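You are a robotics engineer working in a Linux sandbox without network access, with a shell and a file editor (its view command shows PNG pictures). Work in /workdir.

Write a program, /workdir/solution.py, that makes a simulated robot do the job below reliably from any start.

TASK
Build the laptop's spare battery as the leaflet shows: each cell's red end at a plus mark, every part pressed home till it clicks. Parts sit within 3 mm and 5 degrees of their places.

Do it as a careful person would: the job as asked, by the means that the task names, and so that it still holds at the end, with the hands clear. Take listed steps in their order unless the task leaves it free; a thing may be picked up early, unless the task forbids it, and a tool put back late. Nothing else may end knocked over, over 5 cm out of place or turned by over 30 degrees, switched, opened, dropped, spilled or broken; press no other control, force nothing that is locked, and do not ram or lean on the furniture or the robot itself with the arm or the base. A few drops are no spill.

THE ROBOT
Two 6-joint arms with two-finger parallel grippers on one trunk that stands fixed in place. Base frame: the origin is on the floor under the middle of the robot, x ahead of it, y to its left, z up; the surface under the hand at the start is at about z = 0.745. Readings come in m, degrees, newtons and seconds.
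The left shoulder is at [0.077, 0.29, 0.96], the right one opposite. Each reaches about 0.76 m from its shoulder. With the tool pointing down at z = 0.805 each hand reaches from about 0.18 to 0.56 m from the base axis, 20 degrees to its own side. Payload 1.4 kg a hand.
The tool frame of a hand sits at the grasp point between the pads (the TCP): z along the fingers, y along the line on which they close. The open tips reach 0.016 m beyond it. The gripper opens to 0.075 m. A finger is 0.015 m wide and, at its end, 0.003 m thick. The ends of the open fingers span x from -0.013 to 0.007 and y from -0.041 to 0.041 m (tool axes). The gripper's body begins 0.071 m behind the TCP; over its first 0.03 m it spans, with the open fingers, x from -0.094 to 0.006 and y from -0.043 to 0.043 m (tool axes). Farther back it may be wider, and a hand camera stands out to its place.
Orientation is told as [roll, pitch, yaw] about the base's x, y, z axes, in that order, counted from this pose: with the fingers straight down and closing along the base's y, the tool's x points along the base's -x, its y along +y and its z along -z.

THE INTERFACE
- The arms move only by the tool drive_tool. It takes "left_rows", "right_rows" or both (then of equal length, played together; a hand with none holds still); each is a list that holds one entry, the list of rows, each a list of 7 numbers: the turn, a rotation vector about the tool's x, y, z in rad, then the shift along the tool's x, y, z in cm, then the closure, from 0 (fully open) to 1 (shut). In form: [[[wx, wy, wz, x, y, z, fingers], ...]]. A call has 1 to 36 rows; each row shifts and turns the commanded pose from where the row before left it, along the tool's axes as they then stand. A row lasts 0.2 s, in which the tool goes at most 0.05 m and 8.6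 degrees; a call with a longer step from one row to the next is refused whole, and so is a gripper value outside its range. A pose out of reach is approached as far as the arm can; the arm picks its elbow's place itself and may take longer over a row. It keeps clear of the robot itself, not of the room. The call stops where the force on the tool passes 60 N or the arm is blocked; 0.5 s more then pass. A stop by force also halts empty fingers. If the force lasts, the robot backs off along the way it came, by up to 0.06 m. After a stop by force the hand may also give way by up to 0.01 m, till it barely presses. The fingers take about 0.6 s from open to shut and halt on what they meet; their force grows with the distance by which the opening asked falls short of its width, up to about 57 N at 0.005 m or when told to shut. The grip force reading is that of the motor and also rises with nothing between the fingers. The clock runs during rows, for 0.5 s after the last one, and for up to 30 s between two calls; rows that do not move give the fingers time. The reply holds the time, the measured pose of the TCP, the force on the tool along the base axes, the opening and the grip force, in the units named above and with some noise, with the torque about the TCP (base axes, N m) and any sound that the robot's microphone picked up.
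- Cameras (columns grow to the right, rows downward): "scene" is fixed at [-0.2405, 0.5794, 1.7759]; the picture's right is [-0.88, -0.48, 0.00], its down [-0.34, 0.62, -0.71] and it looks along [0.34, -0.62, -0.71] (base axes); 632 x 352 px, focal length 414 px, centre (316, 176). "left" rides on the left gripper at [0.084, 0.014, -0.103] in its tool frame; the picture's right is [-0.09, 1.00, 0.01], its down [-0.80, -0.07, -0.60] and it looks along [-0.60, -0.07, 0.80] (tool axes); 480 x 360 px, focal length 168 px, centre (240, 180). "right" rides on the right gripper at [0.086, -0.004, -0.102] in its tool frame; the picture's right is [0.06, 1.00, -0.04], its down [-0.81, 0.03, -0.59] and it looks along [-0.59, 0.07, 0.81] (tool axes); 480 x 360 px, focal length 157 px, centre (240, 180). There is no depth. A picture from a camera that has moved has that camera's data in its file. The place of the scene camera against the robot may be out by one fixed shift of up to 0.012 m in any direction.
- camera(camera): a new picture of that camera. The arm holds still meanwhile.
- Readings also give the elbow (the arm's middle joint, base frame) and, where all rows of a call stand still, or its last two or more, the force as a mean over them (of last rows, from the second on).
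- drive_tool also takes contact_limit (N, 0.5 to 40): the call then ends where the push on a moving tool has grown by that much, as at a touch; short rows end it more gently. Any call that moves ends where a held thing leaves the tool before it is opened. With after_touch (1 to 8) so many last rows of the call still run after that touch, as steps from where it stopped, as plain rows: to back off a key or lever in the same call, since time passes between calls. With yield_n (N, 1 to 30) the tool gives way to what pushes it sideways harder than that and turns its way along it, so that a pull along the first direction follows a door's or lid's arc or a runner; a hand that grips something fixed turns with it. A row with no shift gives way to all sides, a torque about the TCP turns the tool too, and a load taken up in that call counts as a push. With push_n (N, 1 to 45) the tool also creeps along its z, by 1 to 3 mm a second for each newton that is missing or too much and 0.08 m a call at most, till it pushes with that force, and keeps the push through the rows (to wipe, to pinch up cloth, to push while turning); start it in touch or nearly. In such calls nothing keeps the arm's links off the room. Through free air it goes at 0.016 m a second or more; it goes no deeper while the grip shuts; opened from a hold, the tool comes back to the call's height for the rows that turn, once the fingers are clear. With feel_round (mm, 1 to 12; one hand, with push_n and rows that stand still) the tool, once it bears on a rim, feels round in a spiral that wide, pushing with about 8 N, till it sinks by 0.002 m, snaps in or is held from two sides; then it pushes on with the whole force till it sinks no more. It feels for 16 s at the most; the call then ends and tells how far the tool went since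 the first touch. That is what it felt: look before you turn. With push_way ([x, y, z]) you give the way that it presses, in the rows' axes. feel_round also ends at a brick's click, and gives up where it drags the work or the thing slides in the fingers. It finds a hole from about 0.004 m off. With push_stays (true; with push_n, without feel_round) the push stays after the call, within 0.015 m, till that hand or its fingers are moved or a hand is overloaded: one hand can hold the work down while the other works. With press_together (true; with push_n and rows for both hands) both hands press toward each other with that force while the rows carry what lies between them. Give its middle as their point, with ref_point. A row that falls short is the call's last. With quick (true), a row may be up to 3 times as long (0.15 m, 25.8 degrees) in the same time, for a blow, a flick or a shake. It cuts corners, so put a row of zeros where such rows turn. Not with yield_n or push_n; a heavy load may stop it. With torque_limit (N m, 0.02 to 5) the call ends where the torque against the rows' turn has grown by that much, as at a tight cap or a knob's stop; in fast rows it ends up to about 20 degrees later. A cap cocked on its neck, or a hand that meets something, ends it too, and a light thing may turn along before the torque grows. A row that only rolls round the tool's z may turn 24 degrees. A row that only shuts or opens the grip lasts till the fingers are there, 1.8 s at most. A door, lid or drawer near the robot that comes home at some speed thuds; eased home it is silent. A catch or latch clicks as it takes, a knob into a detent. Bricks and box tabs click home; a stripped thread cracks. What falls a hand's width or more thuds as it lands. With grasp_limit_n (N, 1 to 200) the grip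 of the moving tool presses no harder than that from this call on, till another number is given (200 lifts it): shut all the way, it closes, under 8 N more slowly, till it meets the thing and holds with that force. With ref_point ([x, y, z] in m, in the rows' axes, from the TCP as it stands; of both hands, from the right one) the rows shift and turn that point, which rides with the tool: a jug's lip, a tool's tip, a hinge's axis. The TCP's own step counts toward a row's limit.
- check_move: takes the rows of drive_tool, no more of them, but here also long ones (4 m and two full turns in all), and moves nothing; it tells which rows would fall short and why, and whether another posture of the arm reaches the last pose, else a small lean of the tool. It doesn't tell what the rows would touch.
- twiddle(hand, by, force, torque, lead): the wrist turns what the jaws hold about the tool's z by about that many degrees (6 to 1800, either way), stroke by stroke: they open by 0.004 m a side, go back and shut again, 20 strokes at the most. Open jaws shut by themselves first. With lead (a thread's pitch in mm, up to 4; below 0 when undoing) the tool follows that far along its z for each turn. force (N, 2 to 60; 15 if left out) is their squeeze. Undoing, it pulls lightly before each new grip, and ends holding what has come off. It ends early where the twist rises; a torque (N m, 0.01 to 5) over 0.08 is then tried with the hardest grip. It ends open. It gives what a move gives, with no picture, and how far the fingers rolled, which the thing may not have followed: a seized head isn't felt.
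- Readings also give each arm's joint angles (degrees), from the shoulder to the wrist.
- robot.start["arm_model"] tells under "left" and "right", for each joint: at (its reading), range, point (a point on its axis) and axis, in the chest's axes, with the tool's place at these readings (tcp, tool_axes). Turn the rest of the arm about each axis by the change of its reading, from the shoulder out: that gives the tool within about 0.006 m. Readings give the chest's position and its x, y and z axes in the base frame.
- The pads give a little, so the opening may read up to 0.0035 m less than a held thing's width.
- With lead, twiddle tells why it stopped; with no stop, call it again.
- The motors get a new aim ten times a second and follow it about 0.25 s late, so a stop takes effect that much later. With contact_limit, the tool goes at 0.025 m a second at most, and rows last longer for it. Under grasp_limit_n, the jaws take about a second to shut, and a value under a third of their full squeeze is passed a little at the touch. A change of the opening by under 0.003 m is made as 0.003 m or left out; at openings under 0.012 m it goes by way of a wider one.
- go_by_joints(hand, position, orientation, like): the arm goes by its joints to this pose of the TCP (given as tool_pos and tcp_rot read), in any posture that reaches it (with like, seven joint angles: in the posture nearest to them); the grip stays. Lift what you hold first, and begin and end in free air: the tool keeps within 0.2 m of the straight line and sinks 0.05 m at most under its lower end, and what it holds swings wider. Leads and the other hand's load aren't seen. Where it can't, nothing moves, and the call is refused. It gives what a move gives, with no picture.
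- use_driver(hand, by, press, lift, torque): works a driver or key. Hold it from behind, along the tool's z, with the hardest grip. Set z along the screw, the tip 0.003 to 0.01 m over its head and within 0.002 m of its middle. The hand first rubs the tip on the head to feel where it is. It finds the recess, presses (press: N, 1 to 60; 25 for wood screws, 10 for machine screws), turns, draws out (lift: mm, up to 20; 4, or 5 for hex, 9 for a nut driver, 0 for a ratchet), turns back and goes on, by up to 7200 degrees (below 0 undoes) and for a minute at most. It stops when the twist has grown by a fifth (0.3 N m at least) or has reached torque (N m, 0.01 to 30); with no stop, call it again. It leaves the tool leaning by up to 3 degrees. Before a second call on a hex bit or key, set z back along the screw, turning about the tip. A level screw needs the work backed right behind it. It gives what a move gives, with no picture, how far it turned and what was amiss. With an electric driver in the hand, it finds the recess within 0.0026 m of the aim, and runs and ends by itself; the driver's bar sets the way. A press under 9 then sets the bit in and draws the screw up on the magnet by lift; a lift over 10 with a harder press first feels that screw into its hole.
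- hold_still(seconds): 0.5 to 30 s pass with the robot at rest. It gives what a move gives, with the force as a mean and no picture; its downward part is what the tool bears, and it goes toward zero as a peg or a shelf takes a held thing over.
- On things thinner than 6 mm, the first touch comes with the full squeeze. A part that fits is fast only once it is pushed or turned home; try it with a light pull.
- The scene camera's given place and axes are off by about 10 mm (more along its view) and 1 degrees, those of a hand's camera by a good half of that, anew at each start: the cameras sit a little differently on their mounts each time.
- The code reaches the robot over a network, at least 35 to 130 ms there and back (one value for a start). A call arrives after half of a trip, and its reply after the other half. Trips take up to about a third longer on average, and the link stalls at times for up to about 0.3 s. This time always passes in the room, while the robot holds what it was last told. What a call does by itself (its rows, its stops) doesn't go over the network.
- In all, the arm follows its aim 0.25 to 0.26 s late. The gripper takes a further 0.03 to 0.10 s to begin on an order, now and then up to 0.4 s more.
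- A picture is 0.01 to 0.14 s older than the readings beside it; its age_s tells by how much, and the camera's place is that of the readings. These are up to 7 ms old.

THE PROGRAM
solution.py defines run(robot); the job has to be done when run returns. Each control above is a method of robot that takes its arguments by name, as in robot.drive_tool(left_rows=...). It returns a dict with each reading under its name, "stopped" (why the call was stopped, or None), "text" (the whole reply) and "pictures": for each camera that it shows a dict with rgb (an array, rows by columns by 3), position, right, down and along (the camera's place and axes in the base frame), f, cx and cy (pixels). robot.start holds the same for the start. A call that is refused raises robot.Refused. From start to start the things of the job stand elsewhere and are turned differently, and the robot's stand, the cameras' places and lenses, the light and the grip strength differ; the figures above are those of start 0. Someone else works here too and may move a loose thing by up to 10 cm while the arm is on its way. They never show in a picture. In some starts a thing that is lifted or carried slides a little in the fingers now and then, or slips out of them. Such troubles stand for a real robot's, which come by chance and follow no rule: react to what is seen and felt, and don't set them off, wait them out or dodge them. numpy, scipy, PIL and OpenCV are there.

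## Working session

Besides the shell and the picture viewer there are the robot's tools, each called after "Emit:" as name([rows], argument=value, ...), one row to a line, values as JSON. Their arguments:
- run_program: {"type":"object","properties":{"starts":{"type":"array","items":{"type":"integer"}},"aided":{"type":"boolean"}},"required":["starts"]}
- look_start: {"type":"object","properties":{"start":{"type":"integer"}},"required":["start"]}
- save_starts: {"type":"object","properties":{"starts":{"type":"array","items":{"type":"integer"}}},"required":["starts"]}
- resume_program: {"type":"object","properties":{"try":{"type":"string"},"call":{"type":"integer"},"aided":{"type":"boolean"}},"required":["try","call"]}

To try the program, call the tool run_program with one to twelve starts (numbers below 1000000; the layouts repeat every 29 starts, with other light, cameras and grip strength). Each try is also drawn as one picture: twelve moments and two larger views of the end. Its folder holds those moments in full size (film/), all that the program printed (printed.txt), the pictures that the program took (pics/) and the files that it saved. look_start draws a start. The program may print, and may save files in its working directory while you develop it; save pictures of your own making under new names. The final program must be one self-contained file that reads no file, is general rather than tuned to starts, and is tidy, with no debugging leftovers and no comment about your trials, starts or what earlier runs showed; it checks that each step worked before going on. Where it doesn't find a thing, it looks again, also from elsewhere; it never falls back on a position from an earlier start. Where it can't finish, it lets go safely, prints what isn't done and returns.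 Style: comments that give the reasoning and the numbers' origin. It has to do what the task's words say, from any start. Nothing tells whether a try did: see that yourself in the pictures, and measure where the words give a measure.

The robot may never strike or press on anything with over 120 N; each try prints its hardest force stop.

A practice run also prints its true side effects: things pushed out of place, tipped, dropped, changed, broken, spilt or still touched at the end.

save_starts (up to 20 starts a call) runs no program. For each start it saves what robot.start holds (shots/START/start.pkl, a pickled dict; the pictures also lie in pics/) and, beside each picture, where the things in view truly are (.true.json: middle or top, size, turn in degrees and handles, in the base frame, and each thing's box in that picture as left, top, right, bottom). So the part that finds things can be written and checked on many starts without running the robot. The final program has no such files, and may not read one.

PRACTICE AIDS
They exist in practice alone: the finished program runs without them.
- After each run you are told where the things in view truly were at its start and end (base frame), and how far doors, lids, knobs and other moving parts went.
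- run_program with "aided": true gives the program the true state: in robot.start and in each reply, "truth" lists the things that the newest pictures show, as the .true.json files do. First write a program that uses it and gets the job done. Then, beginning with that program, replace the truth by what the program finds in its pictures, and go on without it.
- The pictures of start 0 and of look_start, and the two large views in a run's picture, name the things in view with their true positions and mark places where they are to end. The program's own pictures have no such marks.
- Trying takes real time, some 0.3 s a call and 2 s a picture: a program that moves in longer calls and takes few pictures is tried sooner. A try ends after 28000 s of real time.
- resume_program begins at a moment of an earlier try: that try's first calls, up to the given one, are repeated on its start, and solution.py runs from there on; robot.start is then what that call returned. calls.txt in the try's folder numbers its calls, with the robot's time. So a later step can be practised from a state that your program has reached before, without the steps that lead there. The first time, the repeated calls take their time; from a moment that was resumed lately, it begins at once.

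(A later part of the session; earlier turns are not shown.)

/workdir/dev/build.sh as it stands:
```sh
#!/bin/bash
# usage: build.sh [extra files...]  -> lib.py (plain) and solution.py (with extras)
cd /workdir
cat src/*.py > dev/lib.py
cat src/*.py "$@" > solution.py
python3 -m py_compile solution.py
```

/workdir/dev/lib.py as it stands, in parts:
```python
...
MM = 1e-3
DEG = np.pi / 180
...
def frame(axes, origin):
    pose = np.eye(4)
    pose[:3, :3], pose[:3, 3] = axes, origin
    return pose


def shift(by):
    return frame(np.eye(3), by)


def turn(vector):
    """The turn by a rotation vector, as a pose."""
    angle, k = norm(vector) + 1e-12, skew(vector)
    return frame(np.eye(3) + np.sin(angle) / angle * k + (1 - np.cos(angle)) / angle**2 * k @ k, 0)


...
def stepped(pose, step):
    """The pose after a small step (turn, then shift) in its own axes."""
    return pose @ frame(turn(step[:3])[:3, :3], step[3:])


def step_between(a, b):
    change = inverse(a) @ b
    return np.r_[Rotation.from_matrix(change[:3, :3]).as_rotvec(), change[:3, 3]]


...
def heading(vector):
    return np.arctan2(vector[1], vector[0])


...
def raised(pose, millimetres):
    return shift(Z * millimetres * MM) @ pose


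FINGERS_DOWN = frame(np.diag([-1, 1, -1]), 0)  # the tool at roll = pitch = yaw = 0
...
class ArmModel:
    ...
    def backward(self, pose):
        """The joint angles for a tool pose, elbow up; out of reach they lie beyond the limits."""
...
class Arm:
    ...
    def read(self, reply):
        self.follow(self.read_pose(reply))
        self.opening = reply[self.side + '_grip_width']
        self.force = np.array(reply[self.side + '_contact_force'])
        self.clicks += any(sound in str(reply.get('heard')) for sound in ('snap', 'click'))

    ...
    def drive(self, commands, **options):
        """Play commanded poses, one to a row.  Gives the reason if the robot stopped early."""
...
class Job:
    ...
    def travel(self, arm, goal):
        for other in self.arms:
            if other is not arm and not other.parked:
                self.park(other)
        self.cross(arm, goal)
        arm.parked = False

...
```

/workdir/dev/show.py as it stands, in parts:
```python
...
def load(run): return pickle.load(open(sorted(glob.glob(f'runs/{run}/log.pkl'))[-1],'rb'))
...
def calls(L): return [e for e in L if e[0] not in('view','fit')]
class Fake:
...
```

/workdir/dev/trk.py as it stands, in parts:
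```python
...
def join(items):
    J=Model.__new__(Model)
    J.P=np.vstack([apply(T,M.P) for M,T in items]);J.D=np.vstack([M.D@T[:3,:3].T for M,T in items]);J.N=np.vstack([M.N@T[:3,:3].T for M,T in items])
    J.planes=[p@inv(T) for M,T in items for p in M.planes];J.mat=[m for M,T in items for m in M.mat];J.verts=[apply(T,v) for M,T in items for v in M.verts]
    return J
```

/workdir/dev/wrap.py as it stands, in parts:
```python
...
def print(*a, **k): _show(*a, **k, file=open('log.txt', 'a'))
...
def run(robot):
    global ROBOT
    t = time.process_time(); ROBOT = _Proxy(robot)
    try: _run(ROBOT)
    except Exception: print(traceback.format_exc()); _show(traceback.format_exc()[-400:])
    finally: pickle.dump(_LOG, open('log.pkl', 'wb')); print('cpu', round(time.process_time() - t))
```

View /workdir/v/a.png

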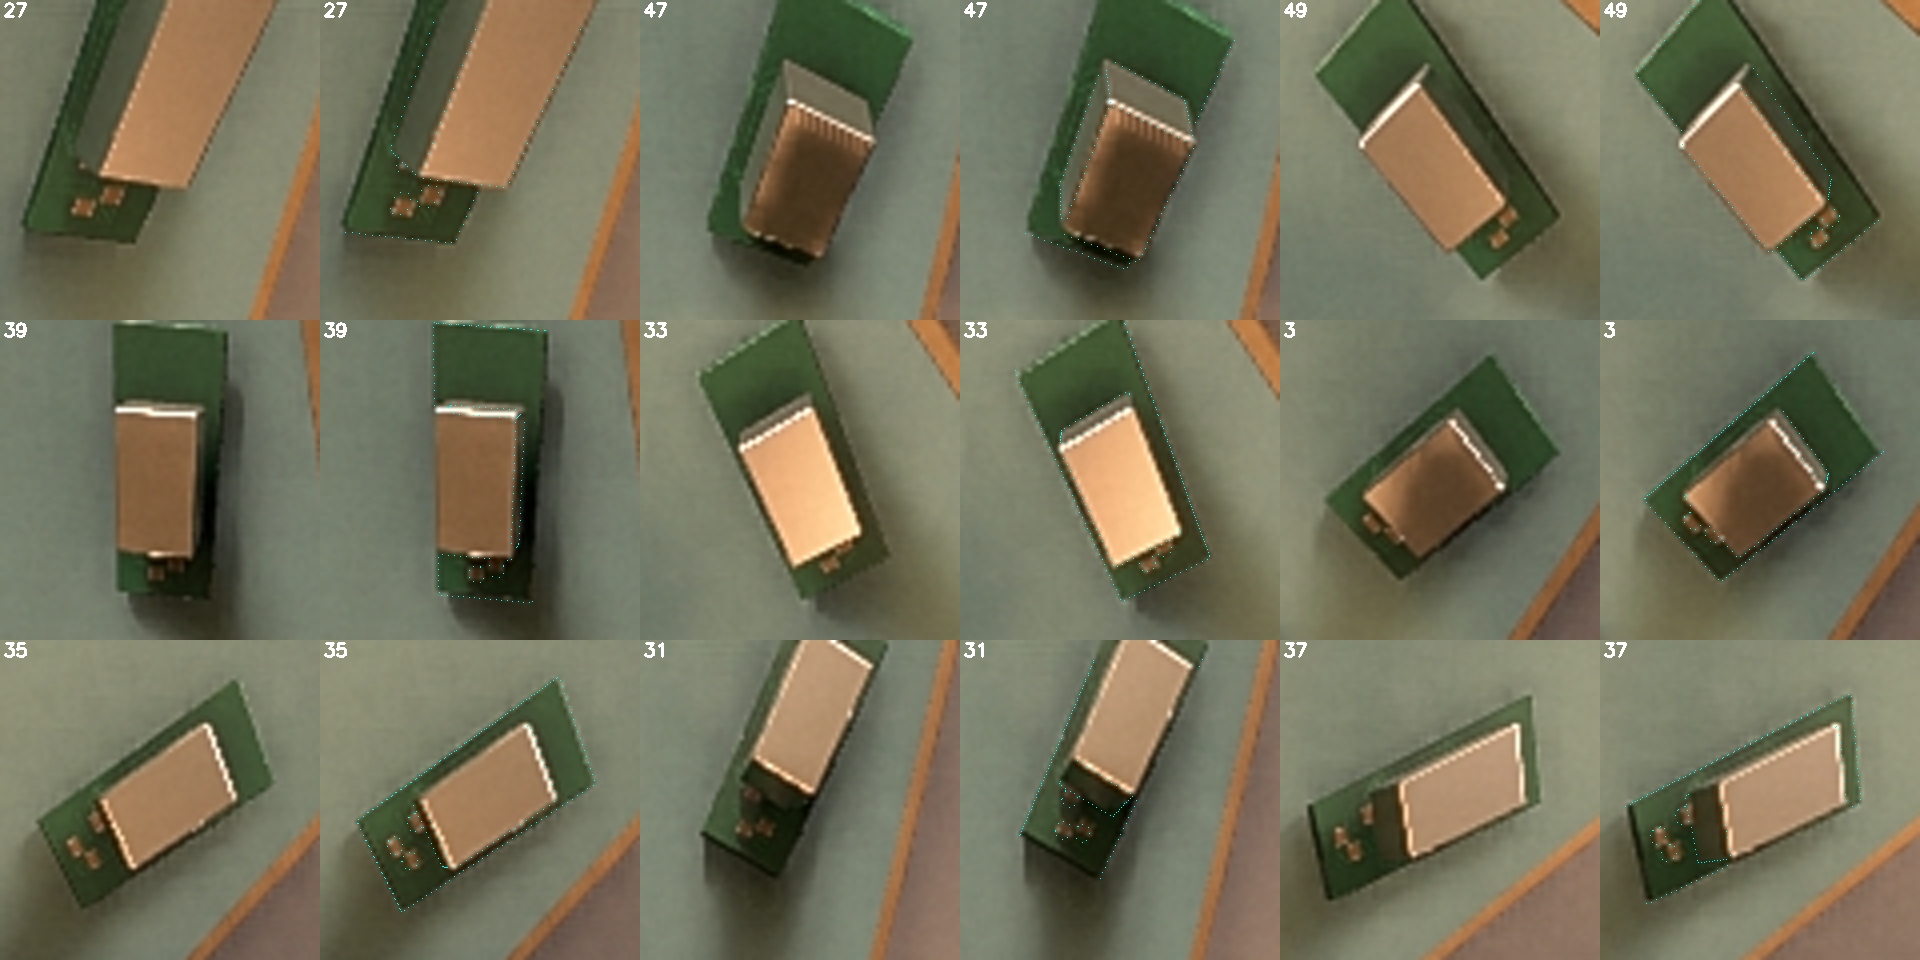

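```bash
cd /workdir && cat > dev/fr.py <<'E'
from dev.show import *
def series(run):
    L=load(run);C=calls(L);job=Job(Fake(C[0][2]));out={'left':[],'right':[]}
    for n,e in enumerate(C):
        if e[0]!='drive_tool': continue
        k=[a for a in e[1] if a.endswith('_rows')][0];arm=job.arms[k[0]=='r'];p0=arm.command
        for row in e[1][k][0]: arm.command=stepped(arm.command,np.array(row[:6])/(1,1,1,100,100,100))
        arm.read(e[2]);bad=bool(e[2]['stopped'] or 'push_n' in e[1] or 'short by' in e[2]['text'])
        if bad:
            kept=np.allclose(p0[:3,:3],arm.command[:3,:3],atol=.01);arm.command=frame((arm.command if kept else arm.reading)[:3,:3],arm.reading[:3,3])
        out[arm.side].append(dict(n=n,bad=bad,c=arm.model.backward(arm.command)/DEG,q=arm.joints/DEG,rows=len(e[1][k][0]),F=arm.force,err=(arm.reading[:3,3]-arm.command[:3,3])/MM,j=np.array(e[2][arm.side+'_joint angles']),t=e[2]['time']))
    return out
if __name__=='__main__':
    S=series(sys.argv[1])[sys.argv[2]]
    for a,b in zip(S,S[1:]):
        if int(sys.argv[3])<=b['n']<=int(sys.argv[4]):
            print('%3d %2d'%(b['n'],b['rows']),'*' if b['bad'] else ' ','|'.join('%6.2f %6.2f %5.2f'%(np.clip(dc,-99,99),np.clip(dq,-99,99),e) for dc,dq,e in zip(b['c']-a['c'],b['q']-a['q'],b['c']-b['q'])),b['F'])
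E
python3 -m dev.fr 014_start0 left 58 118; python3 -m dev.fr 014_start3 right 70 112
```

```text
 59 16    20.34  20.13  0.04| -3.26  -3.14 -0.59| 44.19  44.03  0.13|-41.12 -40.73  0.15| -0.21  -0.44 -0.01| 99.00  99.00  0.17 [-3.2  1.1 -0.7]
 61  7     0.03  -0.09  0.15|  2.69   2.08  0.01|  3.71   3.79  0.05| -6.69  -6.73  0.18|  0.18   0.10  0.07|  0.11   0.01  0.27 [0.3 0.7 0.2]
 62  4    -0.01   0.03  0.10|  2.22   2.07  0.16|  0.98   0.75  0.28| -2.79  -2.53 -0.08|  0.05   0.08  0.04|  0.05   0.13  0.19 [ 0.4  0.  -0.8]
 64  3     0.08   0.05  0.14|  2.16   2.42 -0.10|  0.91   1.12  0.07| -2.92  -3.05  0.05|  0.22   0.12  0.14|  0.01   0.04  0.15 [-1.9  0.9  0.6]
 65  2     0.09  -0.00  0.22|  1.03   0.80  0.13|  0.20   0.19  0.07| -1.47  -1.55  0.13|  0.08   0.17  0.05| -0.04  -0.11  0.22 [ 0.3  0.7 -1.2]
 66  1     0.10   0.06  0.26|  0.81   1.11 -0.17|  0.16   0.08  0.15| -0.78  -0.68  0.03| -0.07   0.03 -0.04|  0.07   0.16  0.13 [-0.1  0.5  0.5]
 67  4     0.00   0.02  0.24|  0.00  -0.04 -0.13|  0.00  -0.00  0.16|  0.00  -0.05  0.08|  0.00  -0.02 -0.02|  0.00   0.02  0.11 [1.1 0.3 1.7]
 68  5    -0.00   0.07  0.17| -8.02  -8.04 -0.11| -3.66  -2.98 -0.53| 11.68  11.31  0.45| -0.00   0.07 -0.10| -0.00   0.06  0.05 [ 0.4 -0.7 -1.3]
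 70 28    46.42  46.39  0.20| 37.88  37.59  0.19|-59.46 -59.19 -0.80| 21.83  21.47  0.81| -0.29  -0.32 -0.06|-99.00 -99.00  0.01 [-0.9  1.4  0.5]
 71  1     0.00  -0.18  0.38|  0.59   0.72  0.06|  0.72   0.12 -0.20| -1.31  -0.83  0.33| -0.00  -0.00 -0.05|  0.00  -0.08  0.09 [0.7 0.  0.4]
 73  3     0.23   0.26  0.35|  0.62   0.36  0.33|  0.98   1.19 -0.41| -1.36  -1.41  0.38| -0.10   0.03 -0.18|  0.03  -0.04  0.16 [ 0.7 -1.7 -0.1]
 74  2     0.21   0.16  0.40|  0.46   0.70  0.09|  0.13   0.33 -0.61| -0.46  -0.33  0.25| -0.12  -0.22 -0.08|  0.09  -0.06  0.31 [-2.4  1.3 -1.3]
 76  1     0.09   0.26  0.22|  0.07   0.06  0.10| -0.02  -0.06 -0.56| -0.39  -0.75  0.62|  0.17   0.15 -0.06|  0.11   0.28  0.13 [ 0.9 -0.8 -0.3]
 77  1    -0.10  -0.01  0.13|  0.29   0.22  0.17|  0.33  -0.06 -0.18| -0.40   0.14  0.07|  0.02  -0.08  0.05| -0.07  -0.02  0.08 [ 0.9 -0.8 -0.6]
 78  2    -0.10  -0.08  0.11|  0.34   0.54 -0.02|  0.53  -0.05  0.40| -0.90  -0.24 -0.58|  0.10   0.20 -0.05| -0.06   0.01  0.01 [0.5 0.6 1.1]
 79  2    -0.00   0.07  0.04| -1.23  -0.28 -0.97| -1.15  -0.58 -0.17|  2.37   1.67  0.12|  0.00  -0.05  0.00| -0.00  -0.06  0.07 [ 1.6 -1.4 -1.6]
 80  2    -0.00  -0.03  0.07| -0.73  -0.77 -0.93| -0.86  -0.99 -0.03|  1.59   1.54  0.17|  0.00   0.03 -0.03| -0.00   0.08 -0.01 [-0.2 -0.2 -1. ]
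 81  2    -0.06  -0.00  0.01| -0.09  -0.20 -0.81|  1.03   0.60  0.39| -1.64  -0.98 -0.48| -0.01   0.02 -0.06| -0.02  -0.09  0.06 [-0.7 -0.1 -1. ]
 82  2    -0.06  -0.06  0.01|  0.31  -0.25 -0.25|  0.75   1.45 -0.31| -1.30  -2.06  0.28| -0.04  -0.03 -0.07|  0.05   0.07  0.04 [ 1.4 -0.7 -1.1]
 84  1    -0.12  -0.10 -0.01|  0.71   0.22  0.25| -0.40  -0.14 -0.57|  0.09   0.07  0.31| -0.10   0.02 -0.19| -0.02  -0.10  0.12 [-1.4  0.3 -0.4]
 85  2    -0.15  -0.13 -0.02|  0.84   0.98  0.10|  0.02  -0.30 -0.25| -0.53  -0.27  0.04| -0.13  -0.28 -0.04|  0.07  -0.04  0.23 [-2.1  1.7  0.1]
 86  1    -0.07  -0.03 -0.06|  0.19   0.33 -0.03|  0.32  -0.02  0.09| -0.51  -0.12 -0.35|  0.11   0.12 -0.06|  0.09   0.26  0.06 [ 0.1  0.4 -0.7]
 87  2    -0.00  -0.05 -0.01| -1.21  -0.34 -0.90| -1.16  -0.56 -0.51|  2.38   1.71  0.31|  0.00  -0.06 -0.00| -0.00  -0.07  0.13 [-0.5  0.6 -1. ]
 88  2    -0.00   0.03 -0.05| -0.69  -0.81 -0.78| -0.83  -0.90 -0.44|  1.52   1.27  0.56|  0.00   0.06 -0.06| -0.00   0.05  0.09 [ 1.1 -0.6 -1.6]
 89  1    -0.10  -0.03 -0.12| -0.14  -0.48 -0.44|  1.06   0.79 -0.17| -1.36  -1.03  0.24|  0.00  -0.00 -0.05| -0.19  -0.00 -0.10 [ 2.1 -1.1 -0.9]
 90  2    -0.11  -0.02 -0.21|  0.50   0.06 -0.00|  0.66   0.92 -0.43| -1.02  -0.90  0.12| -0.01  -0.06 -0.01| -0.19  -0.02 -0.27 [-3.   2.8 -0.4]
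 92  2    -0.07  -0.13 -0.15|  0.66   0.53  0.13|  0.12  -0.14 -0.17| -0.65  -0.47 -0.06|  0.07   0.05  0.01| -0.12  -0.13 -0.27 [-0.8  0.9 -0.1]
 93  2     0.02   0.04 -0.17|  0.51   0.43  0.21|  0.43   0.71 -0.44| -0.73  -1.00  0.21|  0.04   0.03  0.02| -0.01   0.03 -0.31 [-1.3  2.  -0.8]
 94  1     0.02   0.06 -0.20|  0.31   0.13  0.39| -0.06   0.01 -0.52| -0.14  -0.13  0.21|  0.01  -0.00  0.03| -0.04  -0.04 -0.31 [-2.1  0.6  0. ]
 95  2    -0.00  -0.15 -0.05| -1.22  -0.18 -0.65| -1.16  -1.10 -0.58|  2.38   2.08  0.51|  0.00  -0.05  0.09| -0.00  -0.08 -0.23 [ 0.1 -0.7 -1.6]
 96  1    -0.00   0.02 -0.07| -0.63  -0.61 -0.66| -0.74  -0.80 -0.51|  1.36   1.19  0.68|  0.00   0.03  0.06|  0.00   0.03 -0.26 [ 2.7 -1.5 -1.3]
 97  1     0.22   0.14  0.01|  0.16   0.00 -0.51|  0.44   0.11 -0.18| -0.96  -0.42  0.14|  0.06   0.08  0.04|  0.18  -0.05 -0.02 [ 1.9 -1.4  0. ]
 98  2     0.25   0.18  0.07|  0.40   0.06 -0.17|  0.58   0.66 -0.25| -1.11  -1.13  0.16| -0.00  -0.08  0.12|  0.23   0.10  0.11 [ 0.8  0.5 -0.4]
100  2     0.13   0.09  0.11|  0.63   0.14  0.32|  0.02   0.32 -0.55| -0.45  -0.68  0.39| -0.00   0.03  0.09|  0.07  -0.01  0.19 [ 0.4  0.1 -0.1]
101  2     0.11  -0.02  0.25|  0.84   0.90  0.26| -0.03  -0.04 -0.54| -0.42  -0.42  0.39| -0.01  -0.05  0.14|  0.13  -0.03  0.35 [-0.7  1.1 -1. ]
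102  1     0.11   0.08  0.28|  0.25   0.13  0.38|  0.07   0.09 -0.56| -0.29  -0.17  0.26|  0.05   0.09  0.11|  0.16   0.08  0.43 [ 1.   0.2 -0.6]
103  2    -0.00   0.06  0.22| -1.21  -0.13 -0.70| -1.17  -1.48 -0.25|  2.37   2.47  0.17|  0.00   0.03  0.08| -0.00   0.03  0.40 [-3.   2.6  0.2]
104  1    -0.00   0.03  0.19| -0.52  -0.36 -0.86| -0.61  -0.50 -0.36|  1.13   0.86  0.45|  0.00   0.00  0.08|  0.00   0.03  0.37 [ 0.9 -0.4 -0.9]
105  1    -0.19  -0.28  0.28| -0.61  -0.73 -0.75|  1.36   0.81  0.19| -1.43  -0.89 -0.10| -0.03   0.05 -0.01| -0.14   0.04  0.19 [ 3.6 -2.6 -1.7]
106  2    -0.22   0.06 -0.01|  0.24   0.16 -0.67|  0.99   0.57  0.61| -1.28  -1.01 -0.37| -0.10  -0.06 -0.05| -0.17  -0.02  0.04 [ 1.5 -0.2  0. ]
108  2    -0.23  -0.12 -0.12|  0.48   0.05 -0.24|  0.37   1.28 -0.30| -0.56  -1.38  0.45| -0.05  -0.09 -0.02| -0.24  -0.12 -0.08 [ 0.  -0.2 -0.7]
109  1    -0.20  -0.13 -0.19|  0.64   0.15  0.25| -0.40  -0.01 -0.69|  0.08   0.01  0.53| -0.01   0.02 -0.05| -0.11  -0.14 -0.06 [-3.7  1.7  0. ]
110  2    -0.10  -0.14 -0.15|  0.74   0.62  0.37| -0.23  -0.38 -0.54| -0.30  -0.23  0.46| -0.02  -0.00 -0.06| -0.00  -0.04 -0.02 [-0.6 -0.7  0.2]
111  2    -0.00   0.02 -0.17| -1.21  -0.13 -0.70| -1.17  -1.13 -0.58|  2.38   2.34  0.49|  0.00   0.01 -0.07| -0.00  -0.02 -0.01 [-0.8  1.3 -1.8]
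112  1    -0.00  -0.04 -0.13| -0.62  -0.93 -0.40| -0.75  -0.57 -0.75|  1.37   1.28  0.58|  0.00   0.02 -0.10| -0.00  -0.03  0.03 [-2.9  2.6 -0.5]
113  2     0.13   0.10 -0.10|  0.35   0.03 -0.08|  0.54   0.09 -0.30| -1.38  -0.98  0.18| -0.01  -0.03 -0.07|  0.17   0.03  0.16 [ 0.9 -0.7 -0.4]
114  2     0.16   0.07 -0.01|  0.57   0.14  0.36|  0.65   0.79 -0.44| -1.02  -1.20  0.36| -0.01  -0.06 -0.02|  0.14  -0.02  0.33 [-0.2 -0.7  0.1]
116  2     0.07   0.04  0.02|  0.73   0.98  0.11|  0.10  -0.00 -0.34| -0.36  -0.10  0.10| -0.14  -0.09 -0.06|  0.07   0.21  0.19 [-0.3 -0.3  0.6]
117  1     0.07  -0.12  0.21|  0.13   0.30 -0.05|  0.32   0.13 -0.15| -0.72  -0.92  0.30|  0.01  -0.03 -0.02| -0.04  -0.00  0.15 [ 2.3 -3.1 -0.7]
118  1     0.04   0.01  0.24|  0.07   0.14 -0.13|  0.34   0.46 -0.28| -0.27  -0.29  0.32|  0.02  -0.08  0.08| -0.03   0.10  0.02 [-3.   1.2  0.6]
 72 14    34.87  34.47  0.33| -2.10  -2.47  0.05| 41.86  41.42  0.63|-44.25 -43.71 -0.44| -9.00  -8.68 -0.47|-34.29 -34.09 -0.30 [-0.2 -0.1  0.3]
 74  8     0.29   0.06  0.56|  4.02   4.03  0.04|  3.46   3.71  0.37| -7.46  -7.55 -0.35| -0.30  -0.34 -0.44| -0.47  -0.76 -0.02 [ 0.4 -0.4  0.4]
 75  3     0.25   0.34  0.47|  1.71   1.69  0.06|  0.51   0.40  0.48| -2.17  -2.13 -0.39| -0.13  -0.09 -0.47|  0.06  -0.06  0.10 [1.3 0.1 0.3]
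 77  3    -0.19   0.04  0.23|  2.02   1.91  0.18|  0.67   0.90  0.25| -2.50  -2.73 -0.17| -0.20  -0.04 -0.63|  0.11   0.03  0.19 [-0.6  0.2  0.9]
 78  2    -0.22  -0.14  0.16|  1.37   1.52  0.02|  0.03   0.22  0.06| -1.11  -1.19 -0.09| -0.22  -0.40 -0.45|  0.11   0.06  0.23 [-1.7  0.5  0.7]
 79  1    -0.29  -0.36  0.23|  0.44   0.31  0.15| -0.07  -0.09  0.09| -0.52  -0.66  0.05|  0.10   0.00 -0.36|  0.06   0.02  0.27 [ 0.6  0.7 -0.5]
 80  4     0.00   0.02  0.21|  0.00   0.19 -0.03|  0.00  -0.09  0.18|  0.00   0.03  0.02|  0.00  -0.18 -0.18|  0.00  -0.01  0.28 [ 0.5 -0.2  1.6]
 81  5    -0.00  -0.10  0.32| -7.40  -6.87 -0.57| -3.68  -3.38 -0.12| 11.08  10.91  0.18| -0.00  -0.00 -0.17| -0.00  -0.02  0.29 [ 0.  -1.1 -1.9]
 83  1    -0.00   0.03  0.29| -0.79  -0.96 -0.40| -0.58  -0.55 -0.16|  1.37   1.36  0.19|  0.00  -0.04 -0.13| -0.00   0.05  0.24 [ 0.4  0.2 -1. ]
 84 14    23.70  23.64  0.35| 60.01  58.86  0.75|-99.00 -99.00 -1.68| 37.99  37.26  0.92| 14.55  14.21  0.21| 94.92  94.75  0.42 [-5.1 -2.6 -0.9]
 85  2     0.00  -0.03  0.38| -0.43   0.38 -0.05|  3.02   2.20 -0.87| -2.59  -2.00  0.34|  0.00  -0.03  0.24|  0.00  -0.08  0.50 [ 1.6  1.3 -0.1]
 87  2     0.38   0.37  0.39|  2.22   2.42 -0.26| -3.66  -5.13  0.60|  1.55   2.13 -0.24|  0.36   0.39  0.21|  0.49   0.72  0.27 [ 4.3  1.3 -0.8]
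 88  2     0.11   0.09  0.41|  0.22   0.30 -0.33|  1.32   1.26  0.66| -0.93  -0.73 -0.44|  0.04   0.17  0.07| -0.07   0.06  0.15 [-4.9 -3.1  0.7]
 90  1    -0.03   0.09  0.29|  1.42   0.72  0.37| -2.59  -1.43 -0.50|  1.28   0.41  0.43| -0.00   0.09 -0.02| -0.01   0.07  0.08 [-1.5 -0.3  0.1]
 91  1    -0.03  -0.06  0.32|  1.31   0.27  1.41| -1.79   0.21 -2.51|  0.79  -0.27  1.48| -0.08  -0.03 -0.07| -0.07  -0.04  0.04 [ 1.3 -0.2  0.6]
 92  1    -0.06   0.05  0.21|  1.06   1.66  0.80| -1.37  -2.33 -1.55|  0.44   1.08  0.83| -0.06   0.08 -0.21| -0.04  -0.01  0.01 [-1.8 -0.5  0.2]
 93  1    -0.03  -0.09  0.27| -0.68   1.03 -0.90|  1.82  -1.38  1.65| -1.33   0.38 -0.88| -0.12  -0.15 -0.19| -0.03  -0.09  0.07 [2.7 2.  0.9]
 94  1    -0.08   0.15  0.04| -1.30  -2.51  0.31|  2.82   5.03 -0.56| -1.74  -2.87  0.26| -0.01   0.00 -0.20|  0.04   0.02  0.09 [4.6 3.  0.6]
 95  3    -0.00  -0.13  0.18|  2.98   0.68  2.61|-10.36  -6.27 -4.65|  7.38   5.00  2.64|  0.00   0.02 -0.21| -0.00  -0.08  0.17 [-1.6 -1.2 -0.9]
 96  2    -0.21  -0.10  0.08|  0.23   1.73  1.11|  0.81  -1.77 -2.07| -0.51   1.04  1.10| -0.02   0.06 -0.29|  0.02  -0.02  0.22 [-1.3 -1.6 -0.1]
 97  1    -0.26  -0.12 -0.06| -1.59  -0.28 -0.20|  3.46   0.61  0.78| -2.13  -0.40 -0.64| -0.07   0.07 -0.44|  0.04   0.18  0.08 [0.3 0.6 0.1]
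 99  1     0.12   0.14 -0.09| -0.97  -0.87 -0.30|  2.81   3.11  0.49| -2.04  -2.43 -0.25|  0.35  -0.12  0.02| -0.03  -0.07  0.13 [ 4.4  1.7 -1.8]
100  1     0.20  -0.12  0.23| -0.22  -0.20 -0.32|  0.69   1.57 -0.39| -0.51  -0.99  0.23|  0.36   0.22  0.16| -0.06   0.01  0.06 [2.  1.  0.2]
101  1     0.14   0.05  0.32| -0.13  -0.37 -0.07|  0.04  -0.58  0.23| -0.25  -0.01 -0.01|  0.18   0.16  0.18| -0.07  -0.03  0.01 [ 3.7  2.  -0.8]
102  3     0.16   0.19  0.29| -0.12  -0.45  0.26|  2.03   2.81 -0.55| -1.47  -1.67  0.18|  0.06   0.15  0.09| -0.05   0.05 -0.08 [-0.1 -0.2  2.4]
103  1     0.19   0.05  0.43|  0.37   1.07 -0.44| -0.40  -2.28  1.33| -0.08   0.77 -0.67| -0.06  -0.12  0.14| -0.09  -0.28  0.11 [-2.6 -0.4  0.6]
104  3    -0.00  -0.06  0.48|  3.91   1.54  1.92|-12.26  -7.18 -3.75|  8.35   5.77  1.91|  0.00   0.02  0.12| -0.00  -0.05  0.15 [-1.2 -2.3  0.6]
105  1     0.27   0.28  0.47|  0.33   0.40  1.86|  0.00  -0.51 -3.24| -0.20   0.12  1.59|  0.03   0.01  0.14|  0.32   0.08  0.39 [ 0.2 -0.3  0.3]
106  2     0.12   0.19  0.40|  0.51  -0.19  2.56|  0.00   1.09 -4.34| -0.38  -0.90  2.11|  0.02   0.01  0.15|  0.25   0.09  0.55 [-0.3 -0.1  0.5]
108  2     0.03   0.15  0.28|  0.50   2.72  0.33|  0.00  -4.34  0.00| -0.35   1.95 -0.19|  0.37   0.49  0.03|  0.39   0.68  0.26 [ 1.2 -0.2  0. ]
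109  1    -0.08  -0.04  0.24| -1.45  -0.66 -0.46|  3.48   2.03  1.45| -2.16  -1.37 -0.98| -0.06   0.01 -0.04| -0.21   0.06 -0.01 [ 0.4 -1.1  0.8]
110  1    -0.10  -0.20  0.34| -1.82  -2.66  0.38|  4.23   5.83 -0.14| -2.54  -3.58  0.06| -0.07  -0.06 -0.04| -0.26  -0.53  0.27 [2.9 0.9 0.5]
111  1    -0.19  -0.11  0.26| -0.10  -1.29  1.58|  0.99   3.52 -2.68| -0.70  -1.44  0.81| -0.01   0.10 -0.16|  0.17   0.15  0.29 [3.6 2.4 2.2]
112  1    -0.10   0.04  0.12|  1.25   5.66 -2.84| -2.18 -11.38  6.52|  0.51   5.72 -4.41| -0.10   0.00 -0.26|  0.05   0.04  0.30 [-1.9 -2.   0.3]
```

```bash
cd /workdir && cat > dev/fr2.py <<'E'
from dev.fr import *
def ser(run,side,a,b):
    L=load(run);C=calls(L);job=Job(Fake(C[0][2]));arm=job.arms[side=='right'];t=0
    for n,e in enumerate(C):
        if e[0]!='drive_tool' or side+'_rows' not in e[1]: t=e[2].get('time',t);continue
        p0=arm.command;r0=arm.reading
        for row in e[1][side+'_rows'][0]: arm.command=stepped(arm.command,np.array(row[:6])/(1,1,1,100,100,100))
        arm.read(e[2]);bad=bool(e[2]['stopped'] or 'push_n' in e[1] or 'short by' in e[2]['text'])
        R=turn(heading(arm.reading[:3,3]-arm.model.base)*Z)[:3,:3]
        if a<=n<=b: print('%3d %2d %4.1f'%(n,len(e[1][side+'_rows'][0]),e[2]['time']-t),'*' if bad else ' ','|'.join('%6.1f %6.1f %5.1f'%x for x in zip((arm.command-p0)[:3,3]@R/MM,(arm.reading-r0)[:3,3]@R/MM,(arm.reading-arm.command)[:3,3]@R/MM)),(step_between(arm.command,arm.reading)[:3]/DEG).round(1),arm.force@R,round(arm.joints[2]/DEG))
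        t=e[2]['time']
        if bad:
            kept=np.allclose(p0[:3,:3],arm.command[:3,:3],atol=.01);arm.command=frame((arm.command if kept else arm.reading)[:3,:3],arm.reading[:3,3])
if __name__=='__main__': ser(sys.argv[1],sys.argv[2],int(sys.argv[3]),int(sys.argv[4]))
E
python3 -m dev.fr2 014_start0 left 58 100; python3 -m dev.fr2 014_start3 right 84 112
```

```text
 59 16  4.0     22.1   19.9   0.1|-166.5 -167.3   0.3|-164.9 -164.4  -2.1 [-0.3  0.1  0.1] [-3.21  1.06 -0.7 ] 131
 61  7  2.1     -4.1   -3.2   0.9|  -0.3    0.2   0.7| -24.2  -21.8   0.3 [ 0.2 -0.   0.1] [0.29 0.7  0.2 ] 135
 62  4  1.4     -1.3   -0.3   2.0|  -0.0   -0.0   0.7| -12.4  -11.1   1.6 [ 0.4 -0.1  0.1] [ 0.4  0.  -0.8] 135
 64  3  1.5     -0.9   -2.5   0.4|   0.1   -0.3   0.3| -11.9  -13.6  -0.1 [0.  0.1 0. ] [-1.91  0.88  0.6 ] 137
 65  2  1.0      1.4    2.4   1.3|   0.1    0.9   1.1|  -4.9   -4.0   0.8 [ 0.3 -0.   0. ] [ 0.29  0.7  -1.2 ] 137
 66  1  0.7     -0.4   -1.1   0.6|  -0.7   -0.4   1.5|  -3.8   -4.9  -0.3 [-0.  -0.1 -0.1] [-0.11  0.5   0.5 ] 137
 67  4  2.0      0.0    0.4   1.0|   0.0   -0.1   1.4|   0.0    0.2  -0.1 [ 0.1 -0.1 -0.1] [1.1  0.31 1.7 ] 137
 68  5  1.6      0.0   -3.1  -2.1|   0.0   -0.6   0.7|  45.0   42.8  -2.3 [-0.2 -0.1 -0.1] [ 0.41 -0.69 -1.3 ] 134
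 70 28  6.3    218.4  220.1  -0.6|-143.5 -141.2   1.8|   1.0    1.4  -1.9 [-0.2 -0.1 -0.2] [-1.52  0.68  0.5 ] 75
 71  1  0.8      0.1    1.2   0.5|  -0.0    1.3   3.1|  -7.5   -5.9  -0.4 [-0.2 -0.  -0.3] [0.59 0.38 0.4 ] 75
 73  3  1.4     -1.5   -1.7   0.3|  -2.0   -1.8   3.3|  -8.8   -7.6   0.8 [-0.4 -0.  -0.2] [ 1.52 -1.04 -0.1 ] 76
 74  2  1.0     -0.1   -2.4  -2.0|  -2.0   -1.7   3.6|  -4.0   -6.6  -1.7 [ 0.2  0.2 -0.1] [-2.72 -0.23 -1.3 ] 76
 76  1  0.9      1.5    3.2  -0.3|  -0.4   -1.9   2.0|  -0.5   -0.3  -1.6 [-0.2 -0.  -0.1] [ 1.19 -0.17 -0.3 ] 76
 77  1  0.8     -0.9   -0.9  -0.2|   1.0   -0.1   0.9|  -3.5   -1.4   0.5 [-0.  -0.1 -0. ] [ 1.19 -0.17 -0.6 ] 76
 78  2  1.0     -0.2   -0.2  -0.2|   1.1    1.2   1.0|  -4.7   -3.7   1.5 [ 0.1  0.2 -0.1] [0.09 0.78 1.1 ] 76
 79  2  1.0     -0.0   -2.8  -3.0|   0.0   -0.4   0.5|  14.0    4.7  -7.8 [0.8 0.6 0. ] [ 2.11 -0.28 -1.6 ] 76
 80  2  0.9     -0.0    1.2  -1.8|   0.0    0.2   0.7|   9.1    9.9  -7.0 [ 0.6  0.5 -0.1] [-0.06 -0.28 -1.  ] 75
 81  2  1.0      1.4    1.3  -1.9|   0.3    0.0   0.4|  -3.8   -1.1  -4.3 [0.7 0.5 0. ] [-0.53 -0.47 -1.  ] 75
 82  2  1.0      0.3    1.0  -1.2|   0.3    0.3   0.4|  -5.5   -4.3  -3.1 [0.2 0.2 0. ] [ 1.55  0.19 -1.1 ] 77
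 84  1  1.0      0.0    0.0  -1.2|   0.6    0.9   0.6|  -3.7   -1.0  -0.3 [-0.1  0.2  0.1] [-1.33 -0.52 -0.4 ] 76
 85  2  1.0     -0.3    0.1  -0.8|   0.7    0.2   0.1|  -6.4   -6.3  -0.2 [0.1 0.1 0.3] [-2.69  0.27  0.1 ] 76
 86  1  0.8     -0.3   -0.5  -1.0|   0.8    0.5  -0.2|  -2.7   -2.3   0.2 [0.2 0.2 0.1] [-0.14  0.39 -0.7 ] 76
 87  2  0.9     -0.0   -2.9  -3.9|   0.0    0.5   0.3|  14.0    5.1  -8.7 [0.9 0.6 0.1] [-0.75  0.23 -1.  ] 76
 88  2  1.0     -0.0    2.0  -2.0|   0.0   -0.3   0.0|   8.7    9.8  -7.6 [0.5 0.4 0.1] [ 1.25  0.1  -1.6 ] 75
 89  1  0.8      0.3    1.1  -1.1|   0.9    0.1  -0.7|  -3.4    0.2  -3.9 [0.3 0.2 0. ] [ 2.36  0.23 -0.9 ] 75
 90  2  1.0     -0.6   -1.6  -2.1|   0.9    0.1  -1.5|  -6.5   -4.3  -1.7 [ 0.3  0.2 -0.1] [-4.04  0.7  -0.4 ] 76
 92  2  1.2      0.3    1.5  -1.0|   0.8    1.1  -1.2|  -5.4   -3.4   0.3 [ 0.1  0.  -0.1] [-1.16  0.32 -0.1 ] 76
 93  2  1.1     -0.8   -1.1  -1.3|   0.0   -0.1  -1.4|  -5.6   -6.1  -0.2 [ 0.  -0.  -0.1] [-2.18  0.97 -0.8 ] 77
 94  1  0.7      0.1    0.2  -1.2|  -0.1   -0.5  -1.7|  -2.0   -1.0   0.8 [-0.  -0.1 -0.1] [-2.09 -0.64  0.  ] 77
 95  2  1.0     -0.0   -1.8  -3.1|   0.0    1.2  -0.5|  14.0    6.0  -7.2 [ 0.6  0.3 -0.2] [ 0.46 -0.53 -1.6 ] 76
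 96  1  0.8     -0.0    1.2  -1.9|   0.0   -0.2  -0.7|   7.8    7.9  -7.1 [ 0.4  0.2 -0.2] [ 3.08  0.21 -1.3 ] 75
 97  1  0.8      1.1    1.2  -1.8|  -1.7   -0.9   0.1|  -3.1   -0.5  -4.5 [ 0.5  0.3 -0. ] [ 2.36 -0.14  0.  ] 75
 98  2  1.0      0.2    0.8  -1.2|  -2.1   -1.8   0.4|  -5.5   -3.3  -2.3 [0.3 0.  0. ] [ 0.39  0.86 -0.4 ] 76
100  2  1.2      0.1    0.7  -0.6|  -1.0   -0.6   0.7|  -4.8   -2.4   0.1 [-0.1 -0.2  0.1] [ 0.28  0.3  -0.1 ] 76
 84 14  3.3    270.2  270.9  -1.0| 125.2  123.6  -2.7|  -1.4    0.1  -0.8 [-0.1  0.1 -0.1] [-5.72  0.24 -0.9 ] 29
 85  2  1.0      0.2   -1.3  -2.4|  -0.0   -0.2  -3.0|  -9.5  -12.9  -4.2 [ 0.2  0.6 -0.2] [ 2.03  0.35 -0.1 ] 31
 87  2  1.3      2.6    5.6   0.6|   2.7    2.6  -3.1|  -3.4    1.2   0.4 [-0.2  0.   0.1] [ 4.38 -1.   -0.8 ] 26
 88  2  1.0     -1.9   -2.7  -0.1|   0.9    0.4  -3.6|  -7.7   -8.1   0.0 [0.1 0.1 0.2] [-5.79 -0.26  0.7 ] 27
 90  1  1.0      1.1    2.0   0.8|  -0.2    0.6  -2.8|  -1.1   -0.1   1.0 [-0.1 -0.3  0.2] [-1.45  0.48  0.1 ] 26
 91  1  0.7      0.1   -0.5   0.2|  -0.1   -0.4  -3.1|  -3.6   -3.3   1.3 [-0.1 -0.4  0.3] [ 1.03 -0.82  0.6 ] 26
 92  1  0.8      0.5    0.0  -0.2|  -0.4    0.2  -2.5|  -3.3   -4.4   0.3 [ 0.2 -0.2  0.2] [-1.81  0.46  0.2 ] 24
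 93  1  0.8      0.5    0.9   0.2|   0.0   -0.5  -3.0|  -2.0   -3.0  -0.8 [0.3 0.  0.2] [3.34 0.4  0.9 ] 22
 94  1  0.8     -0.2   -0.7  -0.3|  -0.7    1.3  -1.0|  -1.0    0.1   0.3 [ 0.2 -0.1 -0. ] [5.48 0.31 0.6 ] 28
 95  3  1.1     -0.0    1.3   1.0|  -0.0   -1.3  -2.4|  19.0   21.4   2.7 [-0.1 -0.6  0.1] [-1.98 -0.25 -0.9 ] 21
 96  2  1.0     -1.3   -2.3  -0.1|  -1.8   -1.1  -1.7|  -5.4   -7.4   0.7 [ 0.2 -0.3 -0.1] [-1.92 -0.75 -0.1 ] 19
 97  1  0.8      0.6    0.3  -0.4|  -2.1   -1.2  -0.8|  -1.1   -0.2   1.6 [ 0.4 -0.2 -0.1] [0.56 0.37 0.1 ] 20
 99  1  0.9      0.5    0.9  -0.0|   0.0    1.6   0.8|  -3.8   -5.9  -0.5 [-0.   0.1 -0.2] [ 4.66 -0.7  -1.8 ] 23
100  1  0.8      0.0   -1.4  -1.5|   0.7   -1.7  -1.6|  -1.2   -5.1  -4.4 [0.2 0.5 0.1] [ 2.23 -0.11  0.2 ] 25
101  1  1.0      1.2    3.4   0.7|   0.7   -0.1  -2.4|   0.9    5.7   0.4 [-0.2 -0.   0.3] [ 4.21 -0.08 -0.8 ] 24
102  3  1.1     -1.5   -2.9  -0.7|   1.3    1.4  -2.3|  -7.8   -8.3  -0.1 [0.  0.1 0.4] [-0.19 -0.12  2.4 ] 27
103  1  0.8      0.9    2.8   1.2|   1.9    0.6  -3.5|  -1.5    0.5   1.9 [-0.2 -0.1  0.3] [-2.46  0.94  0.6 ] 25
104  3  1.3     -0.0   -1.6  -0.4|  -0.0   -0.6  -4.1|  19.0   17.8   0.7 [-0.1  0.   0.3] [-2.18 -1.41  0.6 ] 18
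105  1  0.8      0.5    0.3  -0.6|   2.6    2.6  -4.1|  -2.9   -1.3   2.3 [-0.2 -0.1  0.1] [ 0.02 -0.36  0.3 ] 17
106  2  0.9      0.2    0.4  -0.4|   1.2    1.7  -3.5|  -4.6   -3.1   3.7 [-0.2 -0.2 -0.1] [-0.31  0.06  0.5 ] 18
108  2  1.2      0.2    0.3  -0.3|  -0.5    0.4  -2.6|  -4.5   -5.3   2.9 [-0.1 -0.1  0. ] [ 0.94 -0.78  0.  ] 14
109  1  0.7      0.1    0.2  -0.2|  -0.7   -0.4  -2.3|  -2.3   -3.0   2.2 [ 0.1 -0.   0.2] [-0.21 -1.15  0.8 ] 16
110  1  0.8     -0.1    0.7   0.7|  -0.9   -2.0  -3.4|  -2.4   -1.9   2.7 [-0.1 -0.3  0.1] [ 2.96 -0.66  0.5 ] 22
111  1  0.8     -0.5   -4.0  -2.8|  -1.6   -1.2  -3.0|  -3.4   -3.9   2.2 [ 0.3  0.2 -0.1] [4.32 0.3  2.2 ] 25
112  1  0.7      2.7    2.7  -2.8|  -0.6    0.3  -2.1|  -1.6   -0.5   3.3 [ 0.6  0.5 -0.3] [-2.64 -0.79  0.3 ] 14
```

```bash
cd /workdir && cat > dev/x3.py <<'E'
def experiment(robot):
    job = Job(robot); arm = job.arms[0]
    goal = shift([.42, .02, .86]) @ turn(-90 * DEG * Z) @ FINGERS_DOWN
    job.travel(arm, goal); home = arm.command.copy()
    R = turn(heading(goal[:3, 3] - arm.model.base) * Z)[:3, :3]
    def seq(name, steps, **k):
        arm.run(raised(home, 25), .01); arm.run(home, .004); out = []
        for by, rows, rest in steps:
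            c = arm.command
            arm.drive([shift(R @ np.array(by) * MM * min(1, (i + 1) / rows)) @ c for i in range(rows + rest)], **k)
            out.append((arm.reading - arm.command)[:3, 3] @ R / MM)
        print(name); print(np.array(out).T.round(1))
    seq('still', [((0, 0, 0), 1, 0)] * 8)
    seq('tiny .01', [((0, 0, -.01), 1, 0)] * 12)
    seq('z .3', [((0, 0, -.3), 1, 0)] * 16)
    seq('z 1', [((0, 0, -1), 1, 0)] * 16)
    seq('z 3', [((0, 0, -3), 1, 0)] * 12)
    seq('z 3 rest', [((0, 0, -3), 1, 3)] * 12)
    seq('z 3 slow', [((0, 0, -3), 8, 0)] * 12)
    seq('z 3 contact', [((0, 0, -3), 2, 0)] * 12, contact_limit=30)
    seq('z 3 yield', [((0, 0, -3), 2, 0)] * 12, yield_n=30)
    seq('y .3', [((0, .3, 0), 1, 0)] * 16 + [((0, -.3, 0), 1, 0)] * 16)
    seq('x .3', [((.3, 0, 0), 1, 0)] * 16 + [((-.3, 0, 0), 1, 0)] * 16)
E
dev/build.sh dev/aid.py dev/x3.py dev/wrap.py
```

```text
(no output)
```

Emit:
run_program(starts=[0], aided=true)

```text
start 0: the program ran to its end; ended at 213 s after 200 calls; force stops 0; side effects: none; picture: runs/015_start0/film.png
truly, at the start (base frame, m): battery cell middle [0.326, 0.294, 0.765], turned 86.0 degrees; battery cell middle [0.411, 0.298, 0.765], turned 105.0 degrees; battery cell middle [0.522, 0.273, 0.765], turned -19.0 degrees; battery cell middle [0.319, 0.205, 0.765], turned 86.0 degrees; battery cell middle [0.403, 0.188, 0.765], turned -115.0 degrees; battery cell middle [0.489, 0.172, 0.765], turned 0.0 degrees; guard board middle [0.375, -0.304, 0.764], turned 49.0 degrees; battery connector middle [0.265, -0.253, 0.763], turned 106.0 degrees; battery lid middle [0.447, -0.357, 0.765], turned -84.0 degrees; battery shell middle [0.414, -0.024, 0.769], turned -94.0 degrees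; teal battery work board middle [0.375, -0.024, 0.753], turned -94.0 degrees; battery leaflet middle [0.715, -0.085, 0.878], turned -85.0 degrees
truly, at the end (base frame, m): battery cell middle [0.326, 0.294, 0.765], turned 86.0 degrees; battery cell middle [0.411, 0.298, 0.765], turned 105.0 degrees; battery cell middle [0.522, 0.273, 0.765], turned -19.0 degrees; battery cell middle [0.319, 0.205, 0.765], turned 86.0 degrees; battery cell middle [0.403, 0.188, 0.765], turned -115.0 degrees; battery cell middle [0.489, 0.172, 0.765], turned 0.0 degrees; guard board middle [0.375, -0.304, 0.764], turned 49.0 degrees; battery connector middle [0.265, -0.253, 0.763], turned 106.0 degrees; battery lid middle [0.447, -0.357, 0.765], turned -84.0 degrees; battery shell middle [0.414, -0.024, 0.769], turned -94.0 degrees; teal battery work board middle [0.375, -0.024, 0.753], turned -94.0 degrees; battery leaflet middle [0.715, -0.085, 0.878], turned -85.0 degrees
```

```bash
cd /workdir && cat runs/015_start0/log.txt | cut -c1-220
```

```text
still
[[-0.9 -0.9 -0.9 -0.9 -0.9 -0.9 -0.9 -0.9]
 [ 1.3  1.3  1.3  1.3  1.3  1.3  1.3  1.3]
 [-1.  -1.  -1.  -1.  -1.  -1.  -1.  -1. ]]
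tiny .01
[[-1.6 -1.6 -1.6 -1.6 -1.6 -1.6 -1.6 -1.6 -1.6 -1.6 -1.6 -1.6]
 [ 0.9  0.9  0.9  0.9  0.9  0.9  0.9  0.9  0.9  0.9  0.9  0.9]
 [-1.3 -1.3 -1.3 -1.3 -1.3 -1.3 -1.3 -1.3 -1.3 -1.3 -1.2 -1.2]]
z .3
[[ 0.5  0.4  0.4 -0.7 -0.8 -0.9 -0.8 -0.6 -0.4 -0.5 -0.5 -0.5 -0.2 -0.2 -0.9 -0.9]
 [ 0.9  0.9  0.9  0.9  1.   1.3  1.2  1.4  0.9  1.   1.   1.   0.6  0.6  1.3  1.3]
 [ 0.3  0.6  0.9 -1.6 -1.3 -1.  -0.7 -0.8 -0.9 -0.6 -0.3  0.  -0.8 -0.4 -0.8 -0.6]]
z 1
[[-0.3 -0.  -1.  -0.6 -0.3 -0.  -1.2 -1.  -0.7 -0.4 -0.6 -0.5 -1.7 -1.9 -1.9 -2. ]
 [ 0.7  1.1  1.1  0.8  0.7  1.1  0.7  0.7  0.3  0.7  0.9  0.3  0.7  2.3  0.7  0.7]
 [-0.1 -1.2 -2.3 -2.  -1.   0.2 -2.  -1.2 -1.7 -0.7 -0.6 -0.2 -1.3 -2.5 -1.6 -0.4]]
z 3
[[ 0.3 -1.1 -0.3  0.2  0.  -0.5  1.1  1.  -0.4  1.2 -0.6  0.3]
 [ 2.   0.5 -0.   0.5  0.5  0.6  0.4  0.9  0.1 -0.   0.   0.7]
 [-0.2 -1.3  0.   0.8  1.5  0.8  2.2  2.4  0.8  2.7  0.6  1.9]]
z 3 rest
[[ 0.1  0.2  0.8  0.7  0.7  0.3  0.5 -0.3  0.   0.   0.9  0.5]
 [ 0.8  0.3  0.7  0.3  0.5  0.5  0.4  0.7  0.5  0.4  0.   0.1]
 [-0.2  1.   1.7  1.9  1.1  1.4  2.4  0.3  1.3  1.1  3.   2.8]]
z 3 slow
[[-1.  -0.3 -0.1 -0.7 -0.9  0.1 -0.7 -0.3  1.   1.  -0.6  0.5]
 [ 0.6  0.5  0.2  0.4  0.4  0.3  0.7  0.4  0.2  0.   0.6  0. ]
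 [-3.3 -1.6 -1.9 -2.7 -2.7 -0.3 -1.5  0.9 -0.4 -0.4 -2.3 -0.5]]
z 3 contact
[[ 0.1 -0.2  0.7  0.6  0.7  0.6 -0.2 -0.   1.   0.4  0.1  0.3]
 [ 0.2 -0.2  0.3  0.1 -0.7 -0.1  0.1 -0.1  1.2  0.2  1.3 -0.2]
 [-3.9 -2.7 -1.8 -2.1 -2.1 -1.6 -2.1 -1.6 -1.3 -1.  -0.6 -1.8]]
z 3 yield
[[-0.4  0.3 -1.  -0.3  0.1  0.2  0.4 -0.1  0.8  0.3  0.5 -0.6]
 [ 0.3  0.1  0.6  0.5  0.2  0.3  0.3  0.2  0.   0.1  0.6  1.1]
 [-5.5 -3.4 -4.4 -3.8 -2.6 -2.4 -1.7 -2.3 -0.8 -0.6 -1.8 -2.9]]
y .3
[[-1.8 -1.6 -1.5 -2.  -1.4 -1.4 -1.4 -1.4 -1.5 -1.5 -0.1  0.4  0.4  0.2  0.2  0.2  0.2  0.6 -0.1 -0.1 -0.1  0.1  0.1  0.1  0.1  0.  -0.1 -0.  -0.  -0.  -0.  -1.3]
 [ 0.6 -0.5 -0.4 -0.4 -0.1 -0.4 -0.7 -1.  -1.  -1.3 -1.7 -1.6 -1.9 -2.2 -2.5 -2.4 -2.2 -1.8 -1.8 -1.4 -1.  -1.  -0.7 -0.4 -0.1 -0.3  0.   0.   0.2  0.5  0.8 -0. ]
 [-6.1 -6.6 -6.5 -6.7 -6.5 -6.5 -6.5 -6.5 -6.6 -6.5 -5.2 -4.8 -4.8 -4.8 -4.8 -5.5 -5.3 -5.2 -6.  -6.1 -6.1 -5.7 -5.6 -5.6 -5.6 -5.8 -5.8 -5.8 -5.8 -5.8 -5.8 -6.8]]
x .3
[[-1.3 -1.6 -1.3 -1.6 -1.9 -2.2 -1.  -0.4 -0.6 -0.7  0.4  0.4  0.1 -0.2 -0.4 -0.5 -0.2  0.1  0.4  1.   1.3 -0.2  0.1  0.4 -0.3 -0.  -1.3 -1.3 -1.1 -0.8 -0.5 -0.9]
 [ 0.3  0.3  0.9  0.4  0.3  0.3 -0.1 -0.  -0.   0.1 -0.   0.   0.   0.  -0.7 -0.1 -0.1 -0.1 -0.1 -0.3 -0.3  0.   0.   0.   0.3  0.3  0.1  0.3  0.3  0.3  0.3  0.4]
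 [-4.4 -4.4 -4.6 -4.7 -4.7 -4.7 -4.4 -4.8 -4.7 -3.9 -3.5 -3.3 -3.3 -3.3 -3.4 -3.4 -3.4 -3.4 -3.4 -3.5 -3.5 -4.9 -5.  -5.  -6.3 -6.3 -8.1 -8.  -8.  -8.  -8.  -7.6]]
cpu 0
```

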